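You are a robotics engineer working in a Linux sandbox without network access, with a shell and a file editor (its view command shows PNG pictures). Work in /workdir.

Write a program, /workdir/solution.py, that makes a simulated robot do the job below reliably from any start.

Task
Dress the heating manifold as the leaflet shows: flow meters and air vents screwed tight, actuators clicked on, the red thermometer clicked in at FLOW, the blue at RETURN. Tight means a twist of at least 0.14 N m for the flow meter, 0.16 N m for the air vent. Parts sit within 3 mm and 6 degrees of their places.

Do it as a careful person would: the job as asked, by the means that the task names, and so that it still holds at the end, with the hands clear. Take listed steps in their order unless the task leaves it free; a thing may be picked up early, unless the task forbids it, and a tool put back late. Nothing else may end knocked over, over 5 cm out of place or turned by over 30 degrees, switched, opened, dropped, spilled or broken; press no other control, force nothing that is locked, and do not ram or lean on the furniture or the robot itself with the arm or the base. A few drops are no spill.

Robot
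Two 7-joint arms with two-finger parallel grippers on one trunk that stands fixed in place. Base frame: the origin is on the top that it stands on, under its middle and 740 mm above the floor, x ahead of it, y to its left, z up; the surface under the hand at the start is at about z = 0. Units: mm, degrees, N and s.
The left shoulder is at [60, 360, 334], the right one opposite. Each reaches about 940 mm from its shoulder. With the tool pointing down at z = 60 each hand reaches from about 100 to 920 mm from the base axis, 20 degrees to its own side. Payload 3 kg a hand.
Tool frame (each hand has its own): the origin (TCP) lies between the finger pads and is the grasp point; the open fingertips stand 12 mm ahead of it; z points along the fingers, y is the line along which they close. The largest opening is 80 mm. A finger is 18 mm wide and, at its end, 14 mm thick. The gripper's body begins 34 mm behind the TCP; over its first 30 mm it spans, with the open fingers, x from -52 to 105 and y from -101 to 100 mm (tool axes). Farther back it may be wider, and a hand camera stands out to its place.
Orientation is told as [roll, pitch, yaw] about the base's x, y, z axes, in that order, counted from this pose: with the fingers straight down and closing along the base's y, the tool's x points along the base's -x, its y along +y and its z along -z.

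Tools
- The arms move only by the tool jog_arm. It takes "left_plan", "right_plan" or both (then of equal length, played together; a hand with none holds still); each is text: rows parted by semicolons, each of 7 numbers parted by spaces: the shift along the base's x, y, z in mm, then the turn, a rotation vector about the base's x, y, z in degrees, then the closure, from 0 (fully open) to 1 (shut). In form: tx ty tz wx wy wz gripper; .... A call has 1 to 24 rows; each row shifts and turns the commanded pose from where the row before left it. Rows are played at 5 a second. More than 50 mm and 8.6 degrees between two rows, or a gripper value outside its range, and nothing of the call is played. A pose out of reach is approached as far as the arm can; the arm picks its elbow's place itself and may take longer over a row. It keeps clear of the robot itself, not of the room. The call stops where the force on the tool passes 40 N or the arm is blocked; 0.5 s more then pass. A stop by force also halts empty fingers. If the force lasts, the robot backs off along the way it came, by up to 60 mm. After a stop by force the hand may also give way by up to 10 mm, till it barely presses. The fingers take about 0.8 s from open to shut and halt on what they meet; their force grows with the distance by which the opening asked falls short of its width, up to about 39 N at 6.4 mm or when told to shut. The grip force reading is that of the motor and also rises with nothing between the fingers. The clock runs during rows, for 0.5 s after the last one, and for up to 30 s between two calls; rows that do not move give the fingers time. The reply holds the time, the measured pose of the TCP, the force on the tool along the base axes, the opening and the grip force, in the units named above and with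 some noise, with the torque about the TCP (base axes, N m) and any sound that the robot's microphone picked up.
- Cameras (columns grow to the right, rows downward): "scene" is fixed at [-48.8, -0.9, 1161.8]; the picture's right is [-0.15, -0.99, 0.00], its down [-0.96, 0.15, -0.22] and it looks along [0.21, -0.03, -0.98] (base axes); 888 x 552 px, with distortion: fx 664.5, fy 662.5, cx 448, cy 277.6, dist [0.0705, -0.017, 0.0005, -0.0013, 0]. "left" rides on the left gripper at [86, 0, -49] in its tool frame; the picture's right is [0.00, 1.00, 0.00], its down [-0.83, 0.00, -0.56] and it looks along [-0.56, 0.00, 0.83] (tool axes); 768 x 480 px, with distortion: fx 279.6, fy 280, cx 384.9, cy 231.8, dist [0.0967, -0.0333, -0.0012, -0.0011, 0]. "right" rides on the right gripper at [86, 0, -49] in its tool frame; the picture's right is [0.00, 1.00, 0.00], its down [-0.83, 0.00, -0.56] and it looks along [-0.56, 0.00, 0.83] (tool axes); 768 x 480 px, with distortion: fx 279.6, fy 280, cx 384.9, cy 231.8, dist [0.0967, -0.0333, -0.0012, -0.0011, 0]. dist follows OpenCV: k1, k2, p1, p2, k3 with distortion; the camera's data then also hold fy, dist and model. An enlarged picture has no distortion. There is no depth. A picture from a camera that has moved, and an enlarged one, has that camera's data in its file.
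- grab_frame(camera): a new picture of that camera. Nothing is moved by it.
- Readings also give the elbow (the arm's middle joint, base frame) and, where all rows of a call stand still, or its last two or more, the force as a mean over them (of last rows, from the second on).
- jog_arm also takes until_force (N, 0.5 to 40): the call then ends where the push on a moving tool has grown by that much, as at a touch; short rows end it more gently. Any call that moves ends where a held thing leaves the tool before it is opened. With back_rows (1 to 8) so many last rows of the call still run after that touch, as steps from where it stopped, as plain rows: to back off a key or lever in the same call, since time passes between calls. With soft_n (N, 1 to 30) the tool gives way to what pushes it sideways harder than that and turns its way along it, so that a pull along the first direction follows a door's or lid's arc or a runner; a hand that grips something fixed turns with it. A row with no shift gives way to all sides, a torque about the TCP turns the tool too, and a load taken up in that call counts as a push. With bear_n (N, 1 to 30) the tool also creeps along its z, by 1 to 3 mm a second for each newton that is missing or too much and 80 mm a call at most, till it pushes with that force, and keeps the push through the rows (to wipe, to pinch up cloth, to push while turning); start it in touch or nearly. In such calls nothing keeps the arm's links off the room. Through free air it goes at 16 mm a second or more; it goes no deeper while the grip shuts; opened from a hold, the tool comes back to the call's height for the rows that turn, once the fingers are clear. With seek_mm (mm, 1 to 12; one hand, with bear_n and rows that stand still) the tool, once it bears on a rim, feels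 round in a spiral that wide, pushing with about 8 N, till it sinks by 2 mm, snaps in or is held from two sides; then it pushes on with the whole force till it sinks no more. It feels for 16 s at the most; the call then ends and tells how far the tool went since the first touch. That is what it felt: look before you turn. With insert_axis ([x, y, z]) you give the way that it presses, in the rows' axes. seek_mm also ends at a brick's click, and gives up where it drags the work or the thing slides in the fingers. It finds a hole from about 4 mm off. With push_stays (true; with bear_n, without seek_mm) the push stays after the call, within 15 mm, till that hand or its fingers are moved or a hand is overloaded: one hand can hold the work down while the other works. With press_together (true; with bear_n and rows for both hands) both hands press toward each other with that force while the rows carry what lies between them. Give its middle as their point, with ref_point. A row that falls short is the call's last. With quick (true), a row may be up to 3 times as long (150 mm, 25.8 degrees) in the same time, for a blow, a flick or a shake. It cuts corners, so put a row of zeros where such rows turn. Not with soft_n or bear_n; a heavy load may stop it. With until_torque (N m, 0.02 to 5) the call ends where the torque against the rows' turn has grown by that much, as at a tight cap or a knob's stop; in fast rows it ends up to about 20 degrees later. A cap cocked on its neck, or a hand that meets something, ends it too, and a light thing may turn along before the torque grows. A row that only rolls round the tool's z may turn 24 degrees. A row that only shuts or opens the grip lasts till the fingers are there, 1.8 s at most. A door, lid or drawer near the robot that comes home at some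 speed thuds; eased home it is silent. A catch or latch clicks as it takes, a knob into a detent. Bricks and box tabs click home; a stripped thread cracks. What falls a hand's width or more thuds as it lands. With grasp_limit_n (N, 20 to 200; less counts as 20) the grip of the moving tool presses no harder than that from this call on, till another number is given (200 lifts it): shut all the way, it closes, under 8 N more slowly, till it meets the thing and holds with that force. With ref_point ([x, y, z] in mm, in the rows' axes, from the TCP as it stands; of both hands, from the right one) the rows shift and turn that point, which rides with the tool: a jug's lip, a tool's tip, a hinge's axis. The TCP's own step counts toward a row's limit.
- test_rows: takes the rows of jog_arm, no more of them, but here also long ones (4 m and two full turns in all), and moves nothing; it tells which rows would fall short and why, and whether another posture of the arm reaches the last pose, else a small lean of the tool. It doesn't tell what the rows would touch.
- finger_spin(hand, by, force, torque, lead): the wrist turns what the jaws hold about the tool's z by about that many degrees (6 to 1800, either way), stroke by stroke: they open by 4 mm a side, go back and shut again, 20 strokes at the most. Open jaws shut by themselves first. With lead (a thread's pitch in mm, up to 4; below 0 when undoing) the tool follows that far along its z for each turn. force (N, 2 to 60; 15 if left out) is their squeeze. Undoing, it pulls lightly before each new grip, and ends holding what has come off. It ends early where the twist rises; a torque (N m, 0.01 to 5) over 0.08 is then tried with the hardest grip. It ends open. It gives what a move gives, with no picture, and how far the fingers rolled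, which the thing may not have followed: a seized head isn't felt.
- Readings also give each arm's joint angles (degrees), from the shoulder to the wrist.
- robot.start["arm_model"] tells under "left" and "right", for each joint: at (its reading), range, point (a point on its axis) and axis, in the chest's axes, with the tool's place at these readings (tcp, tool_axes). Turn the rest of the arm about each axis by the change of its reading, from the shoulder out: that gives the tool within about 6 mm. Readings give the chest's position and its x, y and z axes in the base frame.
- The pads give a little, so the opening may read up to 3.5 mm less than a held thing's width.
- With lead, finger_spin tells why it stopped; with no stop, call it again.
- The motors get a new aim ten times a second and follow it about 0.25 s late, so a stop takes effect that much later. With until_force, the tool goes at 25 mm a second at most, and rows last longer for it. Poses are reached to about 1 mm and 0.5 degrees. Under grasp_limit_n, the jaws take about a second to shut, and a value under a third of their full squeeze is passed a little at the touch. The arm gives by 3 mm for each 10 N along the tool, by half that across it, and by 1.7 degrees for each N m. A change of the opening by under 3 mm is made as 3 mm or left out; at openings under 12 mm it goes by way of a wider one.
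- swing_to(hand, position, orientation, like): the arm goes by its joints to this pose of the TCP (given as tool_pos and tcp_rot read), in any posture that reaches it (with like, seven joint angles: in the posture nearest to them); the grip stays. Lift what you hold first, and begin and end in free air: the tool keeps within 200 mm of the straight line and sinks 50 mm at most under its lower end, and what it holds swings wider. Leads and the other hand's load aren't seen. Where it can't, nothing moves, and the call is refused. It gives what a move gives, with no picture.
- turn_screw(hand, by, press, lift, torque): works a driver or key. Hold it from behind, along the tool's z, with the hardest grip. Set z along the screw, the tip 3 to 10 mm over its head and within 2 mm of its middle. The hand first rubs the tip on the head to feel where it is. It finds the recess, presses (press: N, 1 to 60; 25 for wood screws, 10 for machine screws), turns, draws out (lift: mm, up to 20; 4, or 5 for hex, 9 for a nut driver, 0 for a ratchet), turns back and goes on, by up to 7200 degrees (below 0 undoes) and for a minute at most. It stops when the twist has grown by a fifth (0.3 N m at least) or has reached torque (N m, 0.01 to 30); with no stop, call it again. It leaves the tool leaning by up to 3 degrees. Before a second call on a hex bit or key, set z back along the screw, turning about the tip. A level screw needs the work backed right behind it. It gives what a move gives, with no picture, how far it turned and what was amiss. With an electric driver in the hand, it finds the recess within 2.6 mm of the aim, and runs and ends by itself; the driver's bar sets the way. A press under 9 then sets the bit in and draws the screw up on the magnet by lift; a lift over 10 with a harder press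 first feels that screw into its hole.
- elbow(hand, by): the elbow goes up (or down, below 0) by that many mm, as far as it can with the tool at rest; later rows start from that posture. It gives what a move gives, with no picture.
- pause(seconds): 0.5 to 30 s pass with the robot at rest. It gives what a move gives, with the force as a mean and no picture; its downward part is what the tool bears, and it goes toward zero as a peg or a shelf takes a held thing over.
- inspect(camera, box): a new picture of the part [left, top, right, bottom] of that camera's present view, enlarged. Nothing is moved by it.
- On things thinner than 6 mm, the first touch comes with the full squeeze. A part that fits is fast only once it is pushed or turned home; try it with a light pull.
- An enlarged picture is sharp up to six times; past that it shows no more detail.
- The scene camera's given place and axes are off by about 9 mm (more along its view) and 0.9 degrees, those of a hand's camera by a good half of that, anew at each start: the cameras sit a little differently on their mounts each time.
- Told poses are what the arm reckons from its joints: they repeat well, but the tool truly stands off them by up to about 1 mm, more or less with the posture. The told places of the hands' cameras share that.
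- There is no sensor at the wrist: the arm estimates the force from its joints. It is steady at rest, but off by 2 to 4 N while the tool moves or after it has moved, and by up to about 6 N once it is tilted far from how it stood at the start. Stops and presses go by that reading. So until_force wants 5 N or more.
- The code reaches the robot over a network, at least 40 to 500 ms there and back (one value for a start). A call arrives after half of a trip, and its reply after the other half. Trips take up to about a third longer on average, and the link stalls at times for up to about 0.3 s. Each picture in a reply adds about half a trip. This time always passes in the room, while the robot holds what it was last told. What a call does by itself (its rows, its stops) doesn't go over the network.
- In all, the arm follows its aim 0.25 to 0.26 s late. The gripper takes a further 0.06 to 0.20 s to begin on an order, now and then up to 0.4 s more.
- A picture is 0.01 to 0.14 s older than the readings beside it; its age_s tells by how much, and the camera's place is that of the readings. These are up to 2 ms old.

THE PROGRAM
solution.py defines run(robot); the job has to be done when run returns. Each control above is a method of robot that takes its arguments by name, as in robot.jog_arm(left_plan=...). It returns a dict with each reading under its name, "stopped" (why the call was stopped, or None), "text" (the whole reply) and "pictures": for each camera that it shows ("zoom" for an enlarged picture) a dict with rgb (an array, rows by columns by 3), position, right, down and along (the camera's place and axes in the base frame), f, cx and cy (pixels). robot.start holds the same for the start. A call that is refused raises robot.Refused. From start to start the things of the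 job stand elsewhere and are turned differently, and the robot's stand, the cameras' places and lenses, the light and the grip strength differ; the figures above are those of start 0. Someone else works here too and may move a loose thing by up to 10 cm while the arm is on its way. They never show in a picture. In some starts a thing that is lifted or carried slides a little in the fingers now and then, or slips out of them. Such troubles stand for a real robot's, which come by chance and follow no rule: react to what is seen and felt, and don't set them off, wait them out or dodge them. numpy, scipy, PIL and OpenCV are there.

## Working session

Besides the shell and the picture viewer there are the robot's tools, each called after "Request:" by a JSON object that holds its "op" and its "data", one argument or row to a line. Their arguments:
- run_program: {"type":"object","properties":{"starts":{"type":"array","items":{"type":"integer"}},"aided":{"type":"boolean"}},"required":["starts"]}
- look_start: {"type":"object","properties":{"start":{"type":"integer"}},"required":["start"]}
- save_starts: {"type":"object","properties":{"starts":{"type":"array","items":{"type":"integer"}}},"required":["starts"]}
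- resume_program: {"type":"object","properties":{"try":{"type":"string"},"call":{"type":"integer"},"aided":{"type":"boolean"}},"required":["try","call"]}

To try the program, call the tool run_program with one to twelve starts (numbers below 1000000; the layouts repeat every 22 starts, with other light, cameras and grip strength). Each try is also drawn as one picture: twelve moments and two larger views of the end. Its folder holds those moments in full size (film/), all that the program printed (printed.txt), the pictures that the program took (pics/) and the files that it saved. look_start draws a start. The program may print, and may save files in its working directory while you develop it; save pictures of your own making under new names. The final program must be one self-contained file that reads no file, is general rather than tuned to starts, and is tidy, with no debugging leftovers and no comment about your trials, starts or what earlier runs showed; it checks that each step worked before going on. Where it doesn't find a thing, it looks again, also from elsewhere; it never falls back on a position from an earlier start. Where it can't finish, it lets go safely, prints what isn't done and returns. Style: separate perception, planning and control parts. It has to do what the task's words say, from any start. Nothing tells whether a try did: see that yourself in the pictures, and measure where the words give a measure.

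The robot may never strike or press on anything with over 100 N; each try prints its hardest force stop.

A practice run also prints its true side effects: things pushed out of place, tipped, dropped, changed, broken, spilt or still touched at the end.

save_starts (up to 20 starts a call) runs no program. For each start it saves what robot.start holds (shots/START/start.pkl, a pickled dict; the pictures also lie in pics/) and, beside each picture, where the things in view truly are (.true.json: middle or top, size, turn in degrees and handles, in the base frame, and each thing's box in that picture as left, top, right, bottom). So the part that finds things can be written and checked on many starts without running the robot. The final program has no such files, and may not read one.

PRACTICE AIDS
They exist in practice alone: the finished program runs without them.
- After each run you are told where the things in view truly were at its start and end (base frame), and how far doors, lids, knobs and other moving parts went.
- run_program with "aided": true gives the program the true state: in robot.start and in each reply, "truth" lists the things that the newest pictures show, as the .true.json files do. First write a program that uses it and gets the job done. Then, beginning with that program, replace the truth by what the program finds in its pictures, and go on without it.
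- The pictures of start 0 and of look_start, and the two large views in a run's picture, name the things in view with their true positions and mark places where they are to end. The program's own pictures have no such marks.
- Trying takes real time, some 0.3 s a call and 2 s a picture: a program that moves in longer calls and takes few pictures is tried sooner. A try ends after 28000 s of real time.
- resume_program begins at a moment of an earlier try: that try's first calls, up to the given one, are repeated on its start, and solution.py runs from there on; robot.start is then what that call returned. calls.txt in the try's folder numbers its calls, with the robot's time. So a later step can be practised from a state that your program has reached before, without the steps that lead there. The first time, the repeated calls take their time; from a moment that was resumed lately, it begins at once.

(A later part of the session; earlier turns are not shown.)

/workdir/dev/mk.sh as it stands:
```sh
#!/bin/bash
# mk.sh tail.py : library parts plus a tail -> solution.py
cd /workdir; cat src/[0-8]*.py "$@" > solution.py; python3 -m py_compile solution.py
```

```bash
cd /workdir; cat src/60_arm.py src/70_crew.py
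```

```text
# ======================================================================================
# Control
# ======================================================================================

STILL = np.zeros(6)


class Trouble(Exception):
    """A step did not go as planned."""


class OutOfReach(Trouble):
    """An arm cannot get to where it was sent."""


@dataclass
class Load:
    """What a gripper holds: the part, its pose in the tool's frame and its width between the fingers."""

    part: Part
    held: Pose
    width: float


class Link:
    """Passes calls to the robot, and keeps its newest readings and what it has heard."""

    def __init__(self, robot):
        self.robot = robot
        self.readings, self.heard = dict(robot.start), ""

    def __call__(self, name, **arguments):
        try:
            reply = getattr(self.robot, name)(**arguments)
        except self.robot.Refused as refusal:
            raise Trouble(f"{name} was refused: {refusal}") from None
        if "time" in reply:
            self.readings = reply
            self.heard += "".join(line for line in reply["text"].splitlines() if line.startswith("heard"))
        return reply


class Arm:
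    """One arm with its gripper and its camera. Its aim is the pose that it was last told to hold."""

    def __init__(self, link, side):
        self.link, self.side, self.camera = link, side, Camera()
        start = link.robot.start
        chest = Pose(start["chest position"], np.transpose(start["chest axes"]))
        self.chain = Chain(start["arm_model"][side], chest)
        self.aim, self.opening = self.pose, self.width
        self.load, self.manifold = None, None

    def _read(self, name):
        return np.array(self.link.readings[f"{self.side}_{name}"], float)

    @property
    def pose(self):
        R = Rotation.from_euler("xyz", self._read("tcp_rot"), degrees=True).as_matrix()
        return Pose(self._read("tool_pos"), R @ TOOL_DOWN)

    @property
    def joints(self):
        return self._read("joint angles")

    @property
    def width(self):
        return float(self._read("grip_width"))

    @property
    def twist(self):
        """The torque with which the tool turns a screw in."""
        return float(-self._read("torque") @ self.aim.axis)

    def _plan(self, rows):
        closure = np.clip(1 - self.opening / 80, 0, 1)
        return {f"{self.side}_plan": ";".join(" ".join(f"{value:.3f}" for value in (*row, closure)) for row in rows)}

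    def jog(self, rows, **options):
        reply = self.link("jog_arm", **self._plan(rows), **options)
        for row in rows:
            self.aim = Pose(self.aim.p + row[:3], turn(row[3:]) @ self.aim.R)
        if reply["stopped"] or "bear_n" in options or not self.pose.is_near(self.aim, 4, 3):
            self.aim = self.pose
        self._check_load()
        return reply

    def line(self, target, step=30.0, **options):
        """Moves straight toward a pose."""
        offset = self.aim.offset_to(target)
        count = int(max(np.linalg.norm(offset[:3]) / step, np.linalg.norm(offset[3:]) / 8)) + 1
        return self.jog([offset / count] * min(count, 23) + [STILL], **options)

    def settle(self, target):
        """Moves straight through free air to a pose, as exactly as the arm can."""
        self.line(target)
        if not self.pose.is_near(target, 1.3, 1):
            self.aim = self.pose
            self.line(target)
        if not self.pose.is_near(target, 2, 1.5):
            raise OutOfReach(f"the {self.side} arm does not get to its place")

    def roll(self, angle):
        """Turns the tool about its own axis, the way that tightens a screw if the angle is positive."""
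        count = int(abs(angle) / 15) + 1
        self.jog([np.r_[0, 0, 0, self.aim.axis * angle / count]] * count + [STILL])

    def wrench(self, angle):
        """Rolls the way that tightens a screw, and creeps to a halt so that the twist stays on."""
        self.jog([np.r_[0, 0, 0, self.aim.axis * step] for step in [(angle - 6) / 3] * 3 + [1.0] * 6])

    def make_room_to_roll(self, wanted, angles=(0.0,)):
        """Rolls by one of some angles, or as nearly as leaves the wrist room; returns how far it can then roll either way."""
        room = []
        for way, to_limit in ((-1, self.chain.high[6] - self.joints[6]), (1, self.joints[6] - self.chain.low[6])):
            text = self.link("test_rows", **self._plan([np.r_[0, 0, 0, self.aim.axis * way * 8]] * 24))["text"]
            short = re.search(r"fall short: row (\d+)", text)
            room.append(min(to_limit, 8 * (int(short[1]) - 1.5) if short else 192))
        half = min(wanted, sum(room) / 2)
        allowed = np.clip(angles, half - room[0], room[1] - half)
        self.roll(allowed[np.argmin(np.abs(allowed - angles) + np.abs(allowed) / 20)])
        return half

    def push(self, force, rows=8, **options):
        """Bears straight down with a force."""
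        self.jog([STILL] * rows, bear_n=force, insert_axis=[0, 0, -1], **options)

    def spin(self, angle, **options):
        """Turns a screw by strokes, as far as the wrist has room; tells whether something put a stop to it."""
        reply = self.link("finger_spin", hand=self.side, by=round(angle), **options)
        self.aim, self.opening = self.pose, self.width
        return "stopped: " in reply["text"]

    def swing(self, q):
        """Goes to a posture by the joints. A swing that is refused is made in halves, and a short one by rows."""
        target = self.chain.forward(q)[0]
        rpy = Rotation.from_matrix(target.R @ TOOL_DOWN.T).as_euler("xyz", degrees=True)
        try:
            reply = self.link("swing_to", hand=self.side, position=target.p.round(2).tolist(),
                              orientation=rpy.round(3).tolist(), like=np.round(q, 1).tolist())
            self.aim = target if self.pose.is_near(target, 4, 3) and not reply["stopped"] else self.pose
        except Trouble:
            if np.abs(q - self.joints).max() > 12:
                self.swing((self.joints + q) / 2)
                self.swing(q)
            else:
                self.line(target)
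        self._check_load()
        if not self.pose.is_near(target, 10, 5):
            raise OutOfReach(f"the {self.side} arm stopped on its way")

    def _check_load(self):
        if self.load and self.width < self.load.width / 2:
            name, self.load = self.load.part.kind.name, None
            raise Trouble(f"the {name} slipped out of the fingers")

    def grip(self, force=200):
        self.opening = 0.0
        self.jog([STILL] * 2, grasp_limit_n=force)

    def open(self, width):
        self.load, self.opening = None, width
        self.jog([STILL] * 2)

    def set_down(self):
        """Lowers the load onto whatever is below it, and lets go."""
        high = self.aim
        self.line(high.shifted(-high.p[2] * UP), until_force=8)
        self.open(min(80.0, self.width + 12))
        self.line(high)

    def _view(self, picture, screens):
        return View(picture, self.camera, [solid.moved(self.pose) for solid in fingers(self.width)] + screens)

    def picture(self, screens):
        return self._view(self.link("grab_frame", camera=self.side)["pictures"][self.side], screens)

    def close_up(self, point, radius, screens):
        """An enlarged picture of a ball round a point."""
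        lens = self._view(self.link.robot.start["pictures"][self.side], [])
        local = (self.pose * HAND_CAMERA * self.camera.error).local(point)
        half = np.minimum(lens.focal[0] * radius / max(local[2], 20) * np.array([1.6, 1]), lens.size / 2)
        middle = np.clip(lens.image(local), half, lens.size - half)
        box = np.round(np.r_[middle - half, middle + half]).astype(int).tolist()
        return self._view(self.link("inspect", camera=self.side, box=box)["pictures"]["zoom"], screens)


class Crew:
    """The two arms in their world: moving through free air and looking about."""

    SURVEY = {"left": ((235, 330, 18), (-30, 330, 3), (-50, 120, 3), (170, 110, 3)),
              "right": ((235, -480, 18), (-20, -480, 3), (-50, -230, 3), (200, -240, 12))}

    def __init__(self, robot):
        self.link = Link(robot)
        self.arms = {side: Arm(self.link, side) for side in HANDS}
        self.world = World({side: arm.chain for side, arm in self.arms.items()})
        self.doubted, self.swings = [], itertools.cycle((45, -45, 0))

    def note_postures(self):
        self.world.joints = {side: arm.joints for side, arm in self.arms.items()}

    def body(self, arm):
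        hand = hand_points(round(arm.width))
        return np.vstack([hand, load_points(arm.load.part.kind, arm.load.held)]) if arm.load else hand

    def travel(self, arm, goal):
        """Goes to a posture through free air, and by another way if the first one is blocked."""
        shunned = []
        while len(shunned) < 3:
            self.note_postures()
            stops = Router(self.world, arm.side, self.body(arm), shunned).route(arm.joints, goal)
            if stops is None:
                break
            try:
                for q in stops:
                    arm.swing(q)
                return
            except OutOfReach:
                if np.abs(arm.joints - goal).max() < 12:
                    break
                shunned.append(arm.joints + 15 * unit(q - arm.joints))
        raise OutOfReach(f"the {arm.side} arm finds no free way")

    def park(self, arm):
        goal = self.world.parked(arm.side)
        if np.abs(arm.joints - goal).max() > 8:
            self.travel(arm, goal)

    def screens(self, arm):
        """What may hide things from a hand camera, besides the parts."""
        self.note_postures()
        return self.world.furniture() + self.world.arm_solids(other(arm.side))

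    def face(self, arm, target, distance, heading, lean):
        """Brings a hand camera to look at a point; tells whether it got there."""
        self.note_postures()
        options = vantages(self.world, arm.side, target, distance, heading, lean, self.body(arm))
        for q in itertools.islice(options, 3):
            try:
                self.travel(arm, q)
            except Trouble:
                continue
            arm.jog([STILL])
            return True
        return False

    def take_turn(self, arm):
        """Gives the table to one arm."""
        self.park(self.arms[other(arm.side)])

    def _sweep(self, arm, heading=0):
        """Wide pictures of this arm's half of the table."""
        self.take_turn(arm)
        return [arm.picture(self.screens(arm)) for x, y, lean in self.SURVEY[arm.side]
                if self.face(arm, self.world.manifold.pose([x, y, 0]), 330, heading, lean)]

    def _circle(self, arm, offset=0):
        """Wide and enlarged pictures of the manifold from three sides."""
        wide, close = [], []
        middle, way = self.world.manifold.pose(Manifold.MIDDLE), 1 if arm.side == "right" else -1
        for heading, radius in ((0, 125), (90, 160), (170, 125)):
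            if self.face(arm, middle, 250, way * (heading + offset), 24):
                wide.append(arm.picture(self.screens(arm)))
                close.append(arm.close_up(middle, radius, self.screens(arm)))
        return wide, close

    def _spot_manifold(self):
        """Finds the manifold roughly: in the scene camera, with the arms out of the way if need be, else by hand."""
        scene = View(self.link.robot.start["pictures"]["scene"], Camera())
        learn_table(scene.camera, [scene])
        if manifold := find_manifold([scene]):
            return manifold
        for arm in self.arms.values():
            self.park(arm)
        if manifold := find_manifold([View(self.link("grab_frame", camera="scene")["pictures"]["scene"], scene.camera)]):
            return manifold
        for arm in self.arms.values():
            self.take_turn(arm)
            if self.face(arm, np.array([350.0, 0, 0]), 450, 0, 20):
                view = arm.picture(self.screens(arm))
                learn_table(arm.camera, [view])
                if manifold := find_manifold([view]):
                    return manifold
        raise Trouble("the manifold is nowhere to be seen")

    def _calibrate(self, arm, wide, close, rough):
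        """Calibrates a hand camera; while the result does not match the pictures, more are added from other sides."""
        arm.manifold = calibrate(arm.camera, wide + close, rough)
        for offset in (35, -35):
            if outline_match(close, arm.manifold) < 0.7:
                self.take_turn(arm)
                for views, more in zip((wide, close), self._circle(arm, offset)):
                    views += more
                arm.manifold = calibrate(arm.camera, wide + close, arm.manifold)

    def survey(self):
        """Finds the manifold, the leaflet and the parts, and calibrates both hand cameras on the manifold."""
        world, wide, close = self.world, {}, {}
        world.manifold = self._spot_manifold()
        for side, arm in self.arms.items():
            sweep, (circle, close[side]) = self._sweep(arm), self._circle(arm)
            wide[side] = sweep + circle
            learn_table(arm.camera, wide[side])
        rough = find_manifold(sum(wide.values(), [])) or world.manifold
        for side, arm in self.arms.items():
            self._calibrate(arm, wide[side], close[side], rough)
        left, right = (arm.manifold.pose for arm in self.arms.values())
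        world.manifold = Manifold(flat_pose(*(left.p + right.p)[:2] / 2, heading_of(left.R[:, 0] + right.R[:, 0])))
        world.leaflet = find_leaflet(sum(wide.values(), []), world.manifold)
        world.surveyed = True
        self._recount([view.behind(world.furniture()) for side in HANDS for view in wide[side] + close[side]])

    def _recount(self, views, middle=None, reach=(360, 650)):
        """Forgets the loose parts that the pictures show to be gone, and notes those that were missing."""
        world = self.world
        middle = [340, world.manifold.pose.p[1]] if middle is None else middle
        world.parts = [part for part in world.parts if part.seated or not is_gone(views, part.kind, part.pose)]
        for _, kind, pose in find_parts(views, world.manifold, world.missing(), middle, reach, world.things()):
            doubts = sum(part.kind is kind and np.linalg.norm(part.middle - kind.middle(pose)) < 8
                         for part in self.doubted)
            if kind in world.missing() and doubts < 2:
                world.parts.append(Part(kind, pose))

    def doubt(self, part):
        """A close look did not show a part where it was thought to be."""
        self.world.parts.remove(part)
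        self.doubted.append(Part(part.kind, part.pose))

    def search_near(self, arm, point):
        """Looks from two sides at the table round a point."""
        point = np.r_[point[:2], 0]
        self.take_turn(arm)
        heading = heading_of(point - arm.chain.shoulder)
        views = [arm.picture(self.screens(arm)) for swing in (-45, 45) if self.face(arm, point, 260, heading + swing, 12)]
        self._recount(views, point, (170, 170))

    def search_everywhere(self):
        """Looks over the whole table, from other sides each time."""
        swing = next(self.swings)
        self._recount([view for arm in self.arms.values()
                       for view in self._sweep(arm, swing) + self._circle(arm, swing)[0]])
```

```bash
cd /workdir; cat src/00_head.py src/10_shapes.py
```

```text
"""Dresses a floor heating manifold with two arms, in the order of its leaflet.

Sections: geometry, what the things look like, perception, planning, control, the job.
Lengths are in mm and angles in degrees, in the robot's base frame unless a name says otherwise.
"""
import copy
import itertools
import re
from dataclasses import dataclass, replace
from functools import cache, cached_property

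import cv2
import numpy as np
from scipy.optimize import least_squares
from scipy.spatial.transform import Rotation

# ======================================================================================
# Geometry
# ======================================================================================

EX, EY, UP = np.eye(3)
HANDS = ("left", "right")
TOOL_DOWN = np.diag([-1.0, 1.0, -1.0])


def unit(v):
    v = np.asarray(v, float)
    return v / np.maximum(np.linalg.norm(v, axis=-1, keepdims=True), 1e-12)


def turn(vector):
    """Rotation matrix of a rotation vector."""
    return cv2.Rodrigues(np.radians(np.asarray(vector, float)))[0]


def turns(axis, angles):
    """Rotation matrices about one axis, one for each angle."""
    cross, angles = np.cross(np.eye(3), axis), np.radians(angles)[:, None, None]
    return np.eye(3) + np.sin(angles) * cross + (1 - np.cos(angles)) * (cross @ cross)


def angle_about(axis, a, b):
    """The angle by which a has to turn about an axis to face the way of b."""
    return np.degrees(np.arctan2(np.cross(a, b) @ axis, np.sum(a * b, -1) - (a @ axis) * (b @ axis)))


def turn_vector(matrix):
    return np.degrees(Rotation.from_matrix(matrix).as_rotvec())


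def angle_between(a, b):
    return float(np.degrees(np.arccos(np.clip(unit(a) @ unit(b), -1, 1))))


def turn_onto(a, b):
    """The shortest rotation that takes direction a to direction b."""
    return turn(unit(np.cross(a, b)) * angle_between(a, b))


def direction(heading, tilt=90.0):
    """Unit vector that leans by tilt from the vertical toward heading."""
    h, t = np.radians([heading, tilt])
    return np.array([np.sin(t) * np.cos(h), np.sin(t) * np.sin(h), np.cos(t)])


def heading_of(v):
    return float(np.degrees(np.arctan2(v[1], v[0])))


def ramp(x, low, high):
    """0 at low, 1 at high and linear between them."""
    return np.clip((x - low) / (high - low), 0, 1)


def grid(*axes):
    """All combinations of the given values, one to a row."""
    return np.stack(np.meshgrid(*axes, indexing="ij"), -1).reshape(-1, len(axes)).astype(float)


def span(half, step):
    return np.linspace(-half, half, 2 * int(np.ceil(half / step)) + 1)


class Pose:
    """A rigid placement. The z axis of a part runs from its foot to its top."""

    def __init__(self, p, R=np.eye(3)):
        self.p, self.R = np.array(p, float), np.array(R, float)

    @classmethod
    def along(cls, p, axis):
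        side = unit(np.cross(EY if abs(axis[1]) < 0.9 else EX, axis))
        return cls(p, np.column_stack([side, np.cross(axis, side), axis]))

    @property
    def axis(self):
        return self.R[:, 2]

    def at(self, height):
        return self.p + height * self.axis

    def __call__(self, points):
        return np.asarray(points, float) @ self.R.T + self.p

    def local(self, points):
        return (np.asarray(points, float) - self.p) @ self.R

    def __mul__(self, other):
        return Pose(self(other.p), self.R @ other.R)

    def inverse(self):
        return Pose(-self.p @ self.R, self.R.T)

    def shifted(self, by):
        return Pose(self.p + by, self.R)

    def turned(self, R, about):
        return Pose(about + R @ (self.p - about), R @ self.R)

    def offset_to(self, other):
        """The shift and the rotation vector that lead to another pose."""
        return np.r_[other.p - self.p, turn_vector(other.R @ self.R.T)]

    def is_near(self, other, distance, angle):
        return np.linalg.norm(other.p - self.p) < distance and np.linalg.norm(self.offset_to(other)[3:]) < angle


class Solid:
    """A box, or a cylinder round its z axis, given by its middle and its half sizes."""

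    def __init__(self, pose, half, cylinder=False):
        self.pose, self.half, self.cylinder = pose, np.array(half, float), cylinder

    @classmethod
    def box(cls, x, y, z):
        low, high = np.transpose([x, y, z])
        return cls(Pose((low + high) / 2), (high - low) / 2)

    @classmethod
    def rod(cls, a, b, radius):
        a, b = np.array(a, float), np.array(b, float)
        return cls(Pose.along((a + b) / 2, unit(b - a)), [radius, radius, np.linalg.norm(b - a) / 2], True)

    def moved(self, pose):
        return Solid(pose * self.pose, self.half, self.cylinder)

    def distance(self, points):
        """How far each point lies outside; negative inside."""
        x, y, z = np.abs(self.pose.local(points)).T
        if self.cylinder:
            over = np.array([np.hypot(x, y) - self.half[0], z - self.half[2]])
        else:
            over = np.array([x, y, z]) - self.half[:, None]
        return np.sqrt(np.sum(np.maximum(over, 0) ** 2, 0)) + np.minimum(over.max(0), 0)

    def surface(self, spacing):
        points = grid(*(span(half, spacing) for half in self.half))
        scale = np.abs(points) / self.half
        if self.cylinder:
            points[:, :2] = unit(points[:, :2]) * self.half[0] * scale[:, :2].max(1, keepdims=True)
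        return self.pose(points[scale.max(1) > 0.999])

    def first_hit(self, origin, rays):
        """How far along each ray the solid begins; infinite where the ray misses it."""
        start, rays = self.pose.local(origin), rays @ self.pose.R + 1e-9
        ends = (np.array([-self.half, self.half])[:, None] - start) / rays
        enter, leave = ends.min(0), ends.max(0)
        if self.cylinder:
            flat = np.sum(rays[:, :2] ** 2, 1)
            middle = -(rays[:, :2] @ start[:2]) / flat
            chord = middle ** 2 + (self.half[0] ** 2 - start[:2] @ start[:2]) / flat
            chord = np.sign(chord) * np.sqrt(np.abs(chord))
            enter[:, :2], leave[:, :2] = (middle - chord)[:, None], (middle + chord)[:, None]
        enter, leave = enter.max(1), leave.min(1)
        return np.where((enter < leave) & (leave > 0), enter, np.inf)


# ======================================================================================
# What the things look like
# ======================================================================================

BRASS, RED, BLUE, PALE, PLAIN = range(5)


class Lathe:
    """A solid of revolution. Its outline lists (radius, height, colour of the face that follows),
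    from the underside outward, up the wall and inward across the top."""

    CELL = 0.2

    def __init__(self, outline):
        self.rh = np.array([corner[:2] for corner in outline], float)
        self.colours = np.array([corner[2] for corner in outline])
        self.radius, self.height = self.rh.max(0)
        self.core = np.zeros((int(self.height / self.CELL) + 8, int(self.radius / self.CELL) + 8), np.uint8)
        cv2.fillPoly(self.core, [np.int32(np.round(self.rh / self.CELL + [0, 3]))], 1)
        self.core = cv2.erode(self.core, np.ones((3, 3), np.uint8))
        self.step = np.roll(self.rh, -1, 0) - self.rh
        self.length = np.linalg.norm(self.step, axis=1)
        self.normal = unit(self.step[:, ::-1] * [1, -1])

    def middle(self, pose):
        return pose.at(self.height / 2)

    def _in_sight(self, points, eye):
        """Which points the solid itself does not hide; all in its own frame."""
        reach = np.arange(0.8, np.hypot(self.height, 2 * self.radius), 1.3)
        probe = points[:, None] + unit(eye - points)[:, None] * reach[:, None]
        col = np.clip(np.hypot(probe[..., 0], probe[..., 1]) / self.CELL + 0.5, 0, self.core.shape[1] - 1)
        row = np.clip(probe[..., 2] / self.CELL + 3.5, 0, self.core.shape[0] - 1)
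        return ~self.core[row.astype(int), col.astype(int)].any(1)

    @staticmethod
    def _points(r, h, phi):
        return np.stack(np.broadcast_arrays(r * np.cos(phi), r * np.sin(phi), h), -1).reshape(-1, 3)

    def edges(self, pose, eye, spacing):
        """Points and tangents of the rims and the silhouette that are seen from eye."""
        eye = pose.local(eye)
        toward, away = np.arctan2(eye[1], eye[0]), max(np.hypot(*eye[:2]), 1e-6)
        points, tangents = [], []
        for (r, h), (dr, dh), (nr, nh), length in zip(self.rh, self.step, self.normal, self.length):
            if r > 0:
                count = max(8, int(2 * np.pi * r / spacing))
                phi = toward + 2 * np.pi * np.arange(count) / count
                points.append(self._points(r, h, phi))
                tangents.append(self._points(1.0, 0.0, phi + np.pi / 2))
            grazing = (nr * r - nh * (eye[2] - h)) / (nr * away) if nr > 0.1 else 2
            if abs(grazing) < 1 and r + dr > 0:
                count = max(1, int(length / spacing))
                t = (np.arange(count) + 0.5) / count
                for phi in toward + np.arccos(grazing) * np.array([1, -1]):
                    points.append(self._points(r + t * dr, h + t * dh, phi))
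                    tangents.append(self._points(np.full(count, dr / length), dh / length, phi))
        points, tangents = np.vstack(points), np.vstack(tangents)
        seen = self._in_sight(points, eye)
        return pose(points[seen]), tangents[seen] @ pose.R.T

    def skin(self, pose, eye, spacing):
        """Points on the coloured faces that are seen from eye, their colours and their apparent areas."""
        eye = pose.local(eye)
        points, colours, areas = [], [], []
        for (r, h), (dr, dh), (nr, nh), length, colour in zip(self.rh, self.step, self.normal, self.length,
                                                              self.colours):
            if colour == PLAIN or r + dr / 2 <= 0:
                continue
            rows, count = max(1, int(length / spacing)), max(8, int(2 * np.pi * (r + dr / 2) / spacing))
            t, phi = grid((np.arange(rows) + 0.5) / rows, 2 * np.pi * np.arange(count) / count).T
            face = self._points(r + t * dr, h + t * dh, phi)
            facing = np.sum(self._points(nr, nh, phi) * unit(eye - face), 1)
            front = facing > 0.25
            points.append(face[front])
            colours.append(np.full(front.sum(), colour))
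            areas.append((facing * length / rows * 2 * np.pi * (r + t * dr) / count)[front])
        points = np.vstack(points)
        seen = self._in_sight(points, eye)
        return pose(points[seen]), np.concatenate(colours)[seen], np.concatenate(areas)[seen]


class Kind(Lathe):
    """One sort of part. Besides standing on its foot it may rest with its axis at the given tilts, the likeliest first.
    It is searched for by its mark: a colour and the height at which there is most of it."""

    def __init__(self, name, count, outline, hull, mark, tilts):
        super().__init__(outline)
        self.name, self.count, self.mark, self.tilts = name, count, mark, tilts
        self.solids = [Solid.rod(low * UP, high * UP, radius) for radius, low, high in hull]

    def resting(self, place, heading=0.0, tilt=0.0):
        """The pose with the middle of the part over a place, and its lowest point at the level of that place."""
        axis = direction(heading, tilt)
        foot = np.array(place, float) - axis * self.height / 2
        foot[2] = place[2] + np.max(self.rh @ [np.hypot(*axis[:2]), -axis[2]])
        return Pose.along(foot, axis)

    def settled(self, tilt):
        """The tilt at which the part comes to rest when it is let go at a tilt."""
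        return min((0.0, *self.tilts), key=lambda rest: abs(rest - tilt))


def thermometer(name, colour):
    return Kind(name, 1, [(0, 0, PLAIN), (4, 0, PALE), (4, 18, colour), (20, 18, colour), (20, 30.5, colour),
                          (18.5, 32, colour), (16.5, 32, PALE), (0, 32, PLAIN)],
                hull=[(4, 0, 18), (20, 18, 32)], mark=(colour, 28), tilts=(48.4, 90.0, 180.0))


METER = Kind("flow meter", 4, [(0, 12, PLAIN), (8.5, 12, PLAIN), (8.5, 0, BRASS), (12, 0, BRASS), (12, 20, BRASS),
                               (10, 22, BRASS), (8, 22, PALE), (8, 34.7, PLAIN), (8, 38, PALE), (8, 54, PALE),
                               (6, 56, PALE), (0, 56, PLAIN)],
             hull=[(12, 0, 22), (8, 22, 56)], mark=(BRASS, 11), tilts=(96.7,))
VENT = Kind("air vent", 2, [(0, 12, PLAIN), (9, 12, PLAIN), (9, 0, BRASS), (13.5, 0, BRASS), (13.5, 14, BRASS),
                            (16, 16.3, BRASS), (16, 42, BRASS), (13, 46, BRASS), (5, 46, PLAIN), (5, 54, PLAIN),
                            (0, 54, PLAIN)],
            hull=[(16, 0, 46), (5, 46, 54)], mark=(BRASS, 24), tilts=(90.0,))
COLLAR = Kind("locking collar", 4, [(12.6, 0, PLAIN), (17, 0, RED), (17, 16, RED), (13.8, 16, RED), (12.6, 14.8, RED)],
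              hull=[(17, 0, 16)], mark=(RED, 12), tilts=(90.0,))
RING = Kind("adapter ring", 4, [(12.4, 0, PLAIN), (16.5, 0, PALE), (16.5, 11, PALE), (13.4, 11, PALE),
                                (12.4, 10, PALE)],
            hull=[(16.5, 0, 11)], mark=(PALE, 8), tilts=(90.0,))
ACTUATOR = Kind("actuator", 4, [(0, 19, PLAIN), (17, 19, PLAIN), (17, 1.5, PLAIN), (18.5, 0, PALE), (20.5, 0, PALE),
                                (20.5, 46, PALE), (18, 50, PALE), (10.3, 50, BLUE), (10.3, 53, BLUE), (0, 53, PLAIN)],
                hull=[(20.5, 0, 50), (10, 50, 53)], mark=(PALE, 25), tilts=(90.0, 180.0))
DIALS = RED_DIAL, BLUE_DIAL = thermometer("red thermometer", RED), thermometer("blue thermometer", BLUE)
KINDS = (METER, VENT, COLLAR, RED_DIAL, BLUE_DIAL, RING, ACTUATOR)


def stud(radius, height, chamfer):
    return Lathe([(0, 0, PLAIN), (radius, 0, BRASS), (radius, height - chamfer, BRASS),
                  (radius - chamfer, height, BRASS), (0, height, PLAIN)])


class Manifold:
    """The manifold and what stands with it, in a frame on the table under the first RETURN valve."""

    BAR, FLOW, RETURN = 66.5, 90.0, 0.0
    BOARD, RACK = Solid.box((-41, 131), (-255, 110), (-50, 10)), Solid.box((164, 194), (-42, 62), (-50, 24))
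    CIRCUITS, VENT_END, WELL_END = (0.0, -50.0, -100.0, -150.0), -215.0, 69.0
    METER_STUD, VENT_STUD, VALVE = stud(7.75, 10.4, 1), stud(8.5, 10.4, 1), stud(12, 12.5, 1.5)
    WELL = Lathe([(4.4, 0, PLAIN), (9, 0, BRASS), (9, 19.6, BRASS), (5.85, 19.6, PLAIN), (4.4, 18.2, PLAIN)])
    MIDDLE = np.array([45.0, -70.0, BAR])

    def __init__(self, pose):
        self.pose = pose

    def on_bar(self, bar, y, height=0.0):
        return self.pose * Pose([bar, y, self.BAR + height])

    @property
    def fittings(self):
        """The turned brass fittings on the bars, each with its pose."""
        rows = [(self.METER_STUD, self.FLOW, y) for y in self.CIRCUITS]
        rows += [(self.VALVE, self.RETURN, y) for y in self.CIRCUITS]
        for bar in (self.FLOW, self.RETURN):
            rows += [(self.VENT_STUD, bar, self.VENT_END), (self.WELL, bar, self.WELL_END)]
        return [(shape, self.on_bar(bar, y)) for shape, bar, y in rows]

    @cached_property
    def bars(self):
        """The bars and their ball valves, with the room under them."""
        return [solid.moved(self.pose) for bar in (self.FLOW, self.RETURN)
                for solid in (Solid.box((bar - 16, bar + 16), (-233, 101), (10, self.BAR)),
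                              Solid.box((bar - 19, bar + 19), (40, 101), (10, self.BAR - 2)))]

    @cached_property
    def solids(self):
        """Bars, brackets, board, the thermometers' rack and the two walls of the corner."""
        brackets = [Solid.box((-24, 114), (y - 8, y + 8), (10, 34)) for y in (32, -182)]
        walls = [Solid.box((435, 900), (-900, 1500), (-50, 2000)), Solid.box((-900, 900), (-1200, -660), (-50, 2000))]
        return self.bars + [solid.moved(self.pose) for solid in (*brackets, self.BOARD, self.RACK, *walls)]

    def ground(self, point):
        """The place under a point where a part would rest: on the board, in a hole of the rack or on the table."""
        local = self.pose.local([[*point[:2], 0]])
        level = 10.0 if self.BOARD.distance(local)[0] < 0 else 6.0 if self.RACK.distance(local)[0] < 0 else 0.0
        return np.array([*point[:2], level])

    def on_table(self, points):
        """Which points lie over the table between the robot's stand and the walls."""
        x, y, _ = np.moveaxis(self.pose.local(points), -1, 0)
        return (points[..., 0] > -20) & (x < 425) & (y > -655) & (y < 640)


class Leaflet:
    """The sloping sheet, in a frame at the middle of its foot with z up the slope."""

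    width, height = 430.0, 308.0
    USUAL = Pose([234, -44, 0], turn(30 * EY))

    @classmethod
    def solid(cls, pose, wider=0.0):
        half = cls.width / 2 + wider
        return Solid.box((0, 150), (-half, half), (-90, cls.height + 4)).moved(pose)

    @classmethod
    def edges(cls, pose, eye, spacing):
        foot, side = span(cls.width / 2, 4 * spacing), np.arange(0, cls.height / 2, 4 * spacing)
        points = np.vstack([grid([0], foot, [0]), grid([0], [-cls.width / 2, cls.width / 2], side)])
        return pose(points), np.repeat([EY, UP], [len(foot), 2 * len(side)], 0) @ pose.R.T


# The gripper in its tool frame, and the robot's own stand in the base frame.
HAND_CAMERA = Pose([86, 0, -49], np.column_stack([EY, unit([-0.827, 0, -0.562]), unit([-0.562, 0, 0.827])]))
HAND = [Solid.box((-21, 21), (-101, 101), (-108, -34)), Solid.box((-52, -21), (-23, 23), (-82, -45)),
        Solid.box((-13, 13), (-13, 13), (-25, 2)).moved(HAND_CAMERA),
        Solid.box((21, 87), (-13, 13), (-108, -64)), Solid.rod([0, 0, -108], [0, 0, -210], 50)]
STAND = [Solid.rod([0, 0, -50], [0, 0, 60], 48), Solid.box((-60, 65), (-24, 24), (60, 130)),
         Solid.rod([0, 0, 130], [0, 0, 1300], 30),
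         *(solid.moved(Pose([60, y, 0])) for y in (360, -360)
           for solid in (Solid.box((-155, 28), (-95, 95), (-50, 20)), Solid.box((-155, 0), (-75, 75), (0, 130)),
                         Solid.rod(-50 * UP, 70 * UP, 74), Solid.rod(70 * UP, 400 * UP, 64)))]
# The room into which the robot does not let an elbow go, and that round the arms' bases which it bars to a hand.
TRUNK = Solid.rod(200 * UP, 1300 * UP, 76)
KEEP_OUT = [Solid.rod([60, y, -50], [60, y, top], radius) for y in (360, -360) for top, radius in ((95, 101), (440, 95))]


def fingers(opening):
    half = opening / 2
    return [Solid.box((-x, x), sorted((side * half, side * (half + thick))), z)
            for side in (1, -1)
            for x, thick, z in ((9, 15, (-6, 12)), (10, 18, (-14, -6)), (10, 22, (-23, -14)), (11, 27, (-34, -23)))]
```

```bash
cd /workdir; dev/mk.sh dev/log.py dev/t_job.py; ls dev; ls runs | tail -12; ls dev/hook.py 2>/dev/null
```

```text
L
base.py
cal.py
cal2.py
collect.py
d_left0.npy
d_left0b.npy
eval_find.py
eval_held.py
eval_plan.py
fit0.py
fit_manifold.py
held_cases.py
jm.py
lathe_tmp.py
lg.sh
log.py
meas.py
mk.sh
mont.py
off.py
overlay_fix.py
resume.json
see.py
shape_fit.py
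st.py
sub.py
t_j.py
t_job.py
t_mech.py
t_pos.py
t_survey.py
t_x.py
tight.py
why.py
why2.py
worlds
x_base.py
039_start46
039_start47
039_start50
039_start51
040_start46
041_start44
041_start50
041_start52
041_start53
041_start54
042_start54
043_start54
```

Request:
{"op": "run_program", "data": {
  "starts": [55,56,58,59,60]
}}

```text
start 55: the program ran to its end; ended at 2285 s after 1124 calls; force stops 0; side effects: none; picture: runs/044_start55/film.png
truly, at the start (base frame, mm): locking collar middle [181.0, -11.0, 8.0], turned 3.0 degrees; adapter ring middle [145.0, -176.0, 6.0], turned 153.0 degrees; locking collar middle [121.0, 207.0, 8.0], turned 51.0 degrees; adapter ring middle [216.0, -161.0, 6.0], turned -106.0 degrees; locking collar middle [177.0, 63.0, 8.0], turned -129.0 degrees; adapter ring middle [108.0, -252.0, 6.0], turned -60.0 degrees; locking collar middle [161.0, 296.0, 8.0], turned -64.0 degrees; adapter ring middle [394.0, -272.0, 6.0], turned -7.0 degrees; flow meter middle [329.0, 342.0, 11.0], turned -25.0 degrees; valve actuator middle [345.0, -192.0, 21.0], turned 117.0 degrees; flow meter middle [496.0, 338.0, 11.0], turned -146.0 degrees; valve actuator middle [359.0, -341.0, 21.0], turned 47.0 degrees; flow meter middle [451.0, 275.0, 11.0], turned -8.0 degrees; valve actuator middle [424.0, -199.0, 27.0], turned -122.0 degrees; flow meter middle [391.0, 361.0, 28.0], turned -122.0 degrees; valve actuator middle [518.0, -226.0, 21.0], turned 13.0 degrees
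truly, at the end (base frame, mm): locking collar middle [375.0, 135.0, 74.0], turned -86.0 degrees; locking collar middle [374.0, 36.0, 74.0], turned 51.0 degrees; adapter ring middle [285.0, 85.0, 72.0], turned -46.0 degrees; locking collar middle [375.0, 85.0, 74.0], turned -82.0 degrees; adapter ring middle [285.0, -15.0, 72.0], turned 65.0 degrees; locking collar middle [375.0, -16.0, 74.0], turned 161.0 degrees; adapter ring middle [285.0, 135.0, 72.0], turned 22.0 degrees; flow meter middle [375.0, -15.0, 94.0], turned 85.0 degrees; valve actuator middle [285.0, 35.0, 93.0], turned -51.0 degrees; flow meter middle [375.0, 85.0, 94.0], turned 84.0 degrees; valve actuator middle [285.0, 85.0, 93.0], turned 113.0 degrees; flow meter middle [375.0, 35.0, 94.0], turned 48.0 degrees; valve actuator middle [285.0, 135.0, 93.0], turned -74.0 degrees; flow meter middle [375.0, 135.0, 94.0], turned -128.0 degrees; valve actuator middle [285.0, -15.0, 93.0], turned 39.0 degrees; air vent middle [375.0, -80.0, 93.0], turned 94.0 degrees
Trying again: the right arm does not get to its place.
Trying again: the right arm does not get down to its place.
Trying again: the right arm does not get to its place.
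The manifold is dressed.
calls 1122 t 2284.9 cpu 172

start 56: the program ran to its end; ended at 2050 s after 945 calls; force stops 0; side effects: none; picture: runs/044_start56/film.png
truly, at the start (base frame, mm): locking collar middle [147.0, -156.0, 8.0], turned 43.0 degrees; adapter ring middle [203.0, -415.0, 6.0], turned 96.0 degrees; locking collar middle [430.0, 104.0, 8.0], turned -108.0 degrees; adapter ring middle [446.0, -397.0, 6.0], turned -2.0 degrees; locking collar middle [215.0, 82.0, 8.0], turned 49.0 degrees; adapter ring middle [208.0, -91.0, 6.0], turned 128.0 degrees; locking collar middle [142.0, -76.0, 8.0], turned 179.0 degrees; adapter ring middle [180.0, -233.0, 6.0], turned 160.0 degrees; flow meter middle [350.0, 132.0, 28.0], turned -82.0 degrees; valve actuator middle [277.0, -402.0, 27.0], turned -94.0 degrees; flow meter middle [287.0, 240.0, 11.0], turned 131.0 degrees; valve actuator middle [377.0, -464.0, 21.0], turned -63.0 degrees; flow meter middle [286.0, 138.0, 28.0], turned -117.0 degrees; valve actuator middle [548.0, -415.0, 21.0], turned -178.0 degrees; flow meter middle [479.0, 194.0, 11.0], turned 92.0 degrees; valve actuator middle [513.0, -524.0, 21.0], turned 8.0 degrees
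truly, at the end (base frame, mm): locking collar middle [374.0, -215.0, 74.0], turned -146.0 degrees; locking collar middle [375.0, -65.0, 74.0], turned -150.0 degrees; locking collar middle [375.0, -114.0, 74.0], turned 6.0 degrees; locking collar middle [374.0, -165.0, 74.0], turned -20.0 degrees; flow meter middle [375.0, -65.0, 94.0], turned 110.0 degrees; valve actuator middle [285.0, -65.0, 93.0], turned -110.0 degrees; flow meter middle [375.0, -215.0, 94.0], turned -95.0 degrees; valve actuator middle [285.0, -165.0, 93.0], turned -6.0 degrees; flow meter middle [375.0, -115.0, 94.0], turned -99.0 degrees; valve actuator middle [285.0, -215.0, 93.0], turned 80.0 degrees; flow meter middle [375.0, -165.0, 94.0], turned -43.0 degrees; valve actuator middle [285.0, -115.0, 93.0], turned 56.0 degrees; air vent middle [375.0, -280.0, 93.0], turned 118.0 degrees; red thermometer middle [375.0, 4.0, 84.0], turned 159.0 degrees; air vent middle [285.0, -280.0, 93.0], turned -145.0 degrees; blue thermometer middle [285.0, 4.0, 84.0], turned -111.0 degrees
Trying again: the air vent slipped out of the fingers.
Trying again: the actuator slipped out of the fingers.
The manifold is dressed.
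calls 942 t 2050.4 cpu 145

start 58: the program ran to its end; ended at 2455 s after 1210 calls; force stops 0; side effects: none; picture: runs/044_start58/film.png
truly, at the start (base frame, mm): locking collar middle [402.0, 248.0, 8.0], turned -14.0 degrees; adapter ring middle [168.0, -118.0, 6.0], turned 8.0 degrees; locking collar middle [519.0, 111.0, 8.0], turned -174.0 degrees; adapter ring middle [145.0, -234.0, 6.0], turned 155.0 degrees; locking collar middle [91.0, -113.0, 8.0], turned 34.0 degrees; adapter ring middle [180.0, -179.0, 6.0], turned -1.0 degrees; locking collar middle [203.0, 24.0, 8.0], turned -78.0 degrees; adapter ring middle [186.0, -449.0, 6.0], turned -43.0 degrees; flow meter middle [141.0, 99.0, 11.0], turned -147.0 degrees; valve actuator middle [304.0, -401.0, 21.0], turned 37.0 degrees; flow meter middle [226.0, 177.0, 11.0], turned -138.0 degrees; valve actuator middle [376.0, -551.0, 21.0], turned -167.0 degrees; flow meter middle [403.0, 71.0, 11.0], turned -43.0 degrees; valve actuator middle [397.0, -377.0, 27.0], turned -80.0 degrees; flow meter middle [389.0, 175.0, 28.0], turned -86.0 degrees; valve actuator middle [445.0, -455.0, 21.0], turned -179.0 degrees
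truly, at the end (base frame, mm): locking collar middle [375.0, -115.0, 74.0], turned -134.0 degrees; locking collar middle [375.0, -65.0, 74.0], turned 66.0 degrees; adapter ring middle [285.0, -215.0, 72.0], turned 175.0 degrees; locking collar middle [374.0, -215.0, 74.0], turned 172.0 degrees; locking collar middle [375.0, -165.0, 74.0], turned 163.0 degrees; flow meter middle [375.0, -115.0, 94.0], turned 18.0 degrees; valve actuator middle [285.0, -65.0, 93.0], turned -177.0 degrees; flow meter middle [375.0, -165.0, 94.0], turned -60.0 degrees; valve actuator middle [285.0, -165.0, 93.0], turned 5.0 degrees; flow meter middle [375.0, -215.0, 94.0], turned 12.0 degrees; valve actuator middle [157.0, -423.0, 20.0], turned 15.0 degrees; flow meter middle [375.0, -65.0, 94.0], turned -91.0 degrees; valve actuator middle [285.0, -115.0, 93.0], turned -167.0 degrees; air vent middle [285.0, -280.0, 93.0], turned 125.0 degrees; red thermometer middle [375.0, 4.0, 85.0], turned 158.0 degrees; air vent middle [375.0, -280.0, 93.0], turned -50.0 degrees
Trying again: the flow meter slipped out of the fingers.
Trying again: the actuator slipped out of the fingers.
Giving up there is no actuator that the arms can get at
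Not done: actuator 4.
calls 1208 t 2454.5 cpu 179

start 59: the program ran to its end; ended at 2531 s after 1357 calls; force stops 0; side effects: none; picture: runs/044_start59/film.png
truly, at the start (base frame, mm): locking collar middle [170.0, -78.0, 8.0], turned 101.0 degrees; adapter ring middle [503.0, -264.0, 6.0], turned 118.0 degrees; locking collar middle [170.0, 242.0, 8.0], turned 173.0 degrees; adapter ring middle [454.0, -415.0, 6.0], turned 14.0 degrees; locking collar middle [189.0, 75.0, 8.0], turned -150.0 degrees; adapter ring middle [135.0, -244.0, 6.0], turned 114.0 degrees; locking collar middle [210.0, 350.0, 8.0], turned -45.0 degrees; adapter ring middle [125.0, -167.0, 6.0], turned -42.0 degrees; flow meter middle [340.0, 213.0, 11.0], turned -11.0 degrees; valve actuator middle [265.0, -272.0, 21.0], turned 90.0 degrees; flow meter middle [233.0, 203.0, 11.0], turned -171.0 degrees; valve actuator middle [320.0, -396.0, 27.0], turned -108.0 degrees; flow meter middle [414.0, 195.0, 28.0], turned -112.0 degrees; valve actuator middle [394.0, -291.0, 21.0], turned 57.0 degrees; flow meter middle [374.0, 303.0, 11.0], turned 143.0 degrees; valve actuator middle [581.0, -334.0, 21.0], turned -95.0 degrees
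truly, at the end (base frame, mm): locking collar middle [374.0, 36.0, 74.0], turned 121.0 degrees; locking collar middle [375.0, -115.0, 74.0], turned 166.0 degrees; locking collar middle [375.0, -15.0, 74.0], turned 63.0 degrees; adapter ring middle [285.0, -115.0, 72.0], turned -145.0 degrees; locking collar middle [376.0, -64.0, 74.0], turned -126.0 degrees; flow meter middle [375.0, -115.0, 94.0], turned -48.0 degrees; valve actuator middle [285.0, -65.0, 93.0], turned -50.0 degrees; flow meter middle [375.0, -65.0, 94.0], turned 164.0 degrees; valve actuator middle [285.0, 35.0, 93.0], turned -132.0 degrees; flow meter middle [375.0, 35.0, 94.0], turned -118.0 degrees; valve actuator middle [285.0, -15.0, 93.0], turned 23.0 degrees; flow meter middle [375.0, -15.0, 94.0], turned -39.0 degrees; valve actuator middle [605.0, -224.0, 22.0], turned 51.0 degrees; air vent middle [285.0, -180.0, 93.0], turned -5.0 degrees; red thermometer middle [375.0, 104.0, 85.0], turned -94.0 degrees; air vent middle [375.0, -180.0, 93.0], turned 159.0 degrees
Trying again: the flow meter slipped out of the fingers.
Trying again: the flow meter slipped out of the fingers.
Trying again: the flow meter slipped out of the fingers.
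Trying again: the flow meter slipped out of the fingers.
Trying again: the flow meter slipped out of the fingers.
Trying again: the fingers did not close on the locking collar.
Trying again: the locking collar slipped out of the fingers.
Trying again: the actuator slipped out of the fingers.
Giving up there is no actuator that the arms can get at
Not done: actuator 4.
calls 1357 t 2531.3 cpu 192

start 60: the program ran to its end; ended at 2224 s after 964 calls; force stops 0; side effects: none; picture: runs/044_start60/film.png
truly, at the start (base frame, mm): locking collar middle [182.0, -34.0, 8.0], turned -76.0 degrees; adapter ring middle [181.0, -201.0, 6.0], turned 83.0 degrees; locking collar middle [432.0, 395.0, 8.0], turned -5.0 degrees; adapter ring middle [62.0, -239.0, 6.0], turned 33.0 degrees; locking collar middle [569.0, 246.0, 8.0], turned 64.0 degrees; adapter ring middle [412.0, -242.0, 6.0], turned -142.0 degrees; locking collar middle [109.0, 242.0, 8.0], turned 115.0 degrees; adapter ring middle [174.0, -385.0, 6.0], turned 55.0 degrees; flow meter middle [298.0, 246.0, 28.0], turned -65.0 degrees; valve actuator middle [316.0, -278.0, 21.0], turned -160.0 degrees; flow meter middle [438.0, 294.0, 11.0], turned 28.0 degrees; valve actuator middle [358.0, -357.0, 27.0], turned -107.0 degrees; flow meter middle [427.0, 159.0, 11.0], turned 157.0 degrees; valve actuator middle [527.0, -332.0, 21.0], turned 111.0 degrees; flow meter middle [458.0, 238.0, 11.0], turned 42.0 degrees; valve actuator middle [439.0, -421.0, 21.0], turned 14.0 degrees
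truly, at the end (base frame, mm): locking collar middle [375.0, -65.0, 74.0], turned -166.0 degrees; adapter ring middle [285.0, -15.0, 72.0], turned 153.0 degrees; locking collar middle [375.0, -14.0, 74.0], turned -125.0 degrees; adapter ring middle [285.0, -65.0, 72.0], turned 114.0 degrees; locking collar middle [376.0, 34.0, 74.0], turned 34.0 degrees; adapter ring middle [285.0, 35.0, 72.0], turned -103.0 degrees; locking collar middle [375.0, -115.0, 74.0], turned 95.0 degrees; adapter ring middle [145.0, -381.0, 6.0], turned 37.0 degrees; flow meter middle [375.0, 35.0, 94.0], turned -71.0 degrees; valve actuator middle [316.0, -278.0, 21.0], turned -160.0 degrees; flow meter middle [375.0, -15.0, 94.0], turned -87.0 degrees; valve actuator middle [358.0, -357.0, 27.0], turned -107.0 degrees; flow meter middle [375.0, -115.0, 94.0], turned -103.0 degrees; valve actuator middle [527.0, -332.0, 21.0], turned 111.0 degrees; flow meter middle [375.0, -65.0, 94.0], turned -55.0 degrees; valve actuator middle [439.0, -421.0, 21.0], turned 14.0 degrees
Trying again: the flow meter slipped out of the fingers.
Trying again: the flow meter slipped out of the fingers.
Trying again: the adapter ring slipped out of the fingers.
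Trying again: the fingers did not close on the adapter ring.
Giving up there is no adapter ring that the arms can get at
Not done: adapter ring 4, actuator 1, actuator 2, actuator 3, actuator 4.
calls 963 t 2224.2 cpu 133
```

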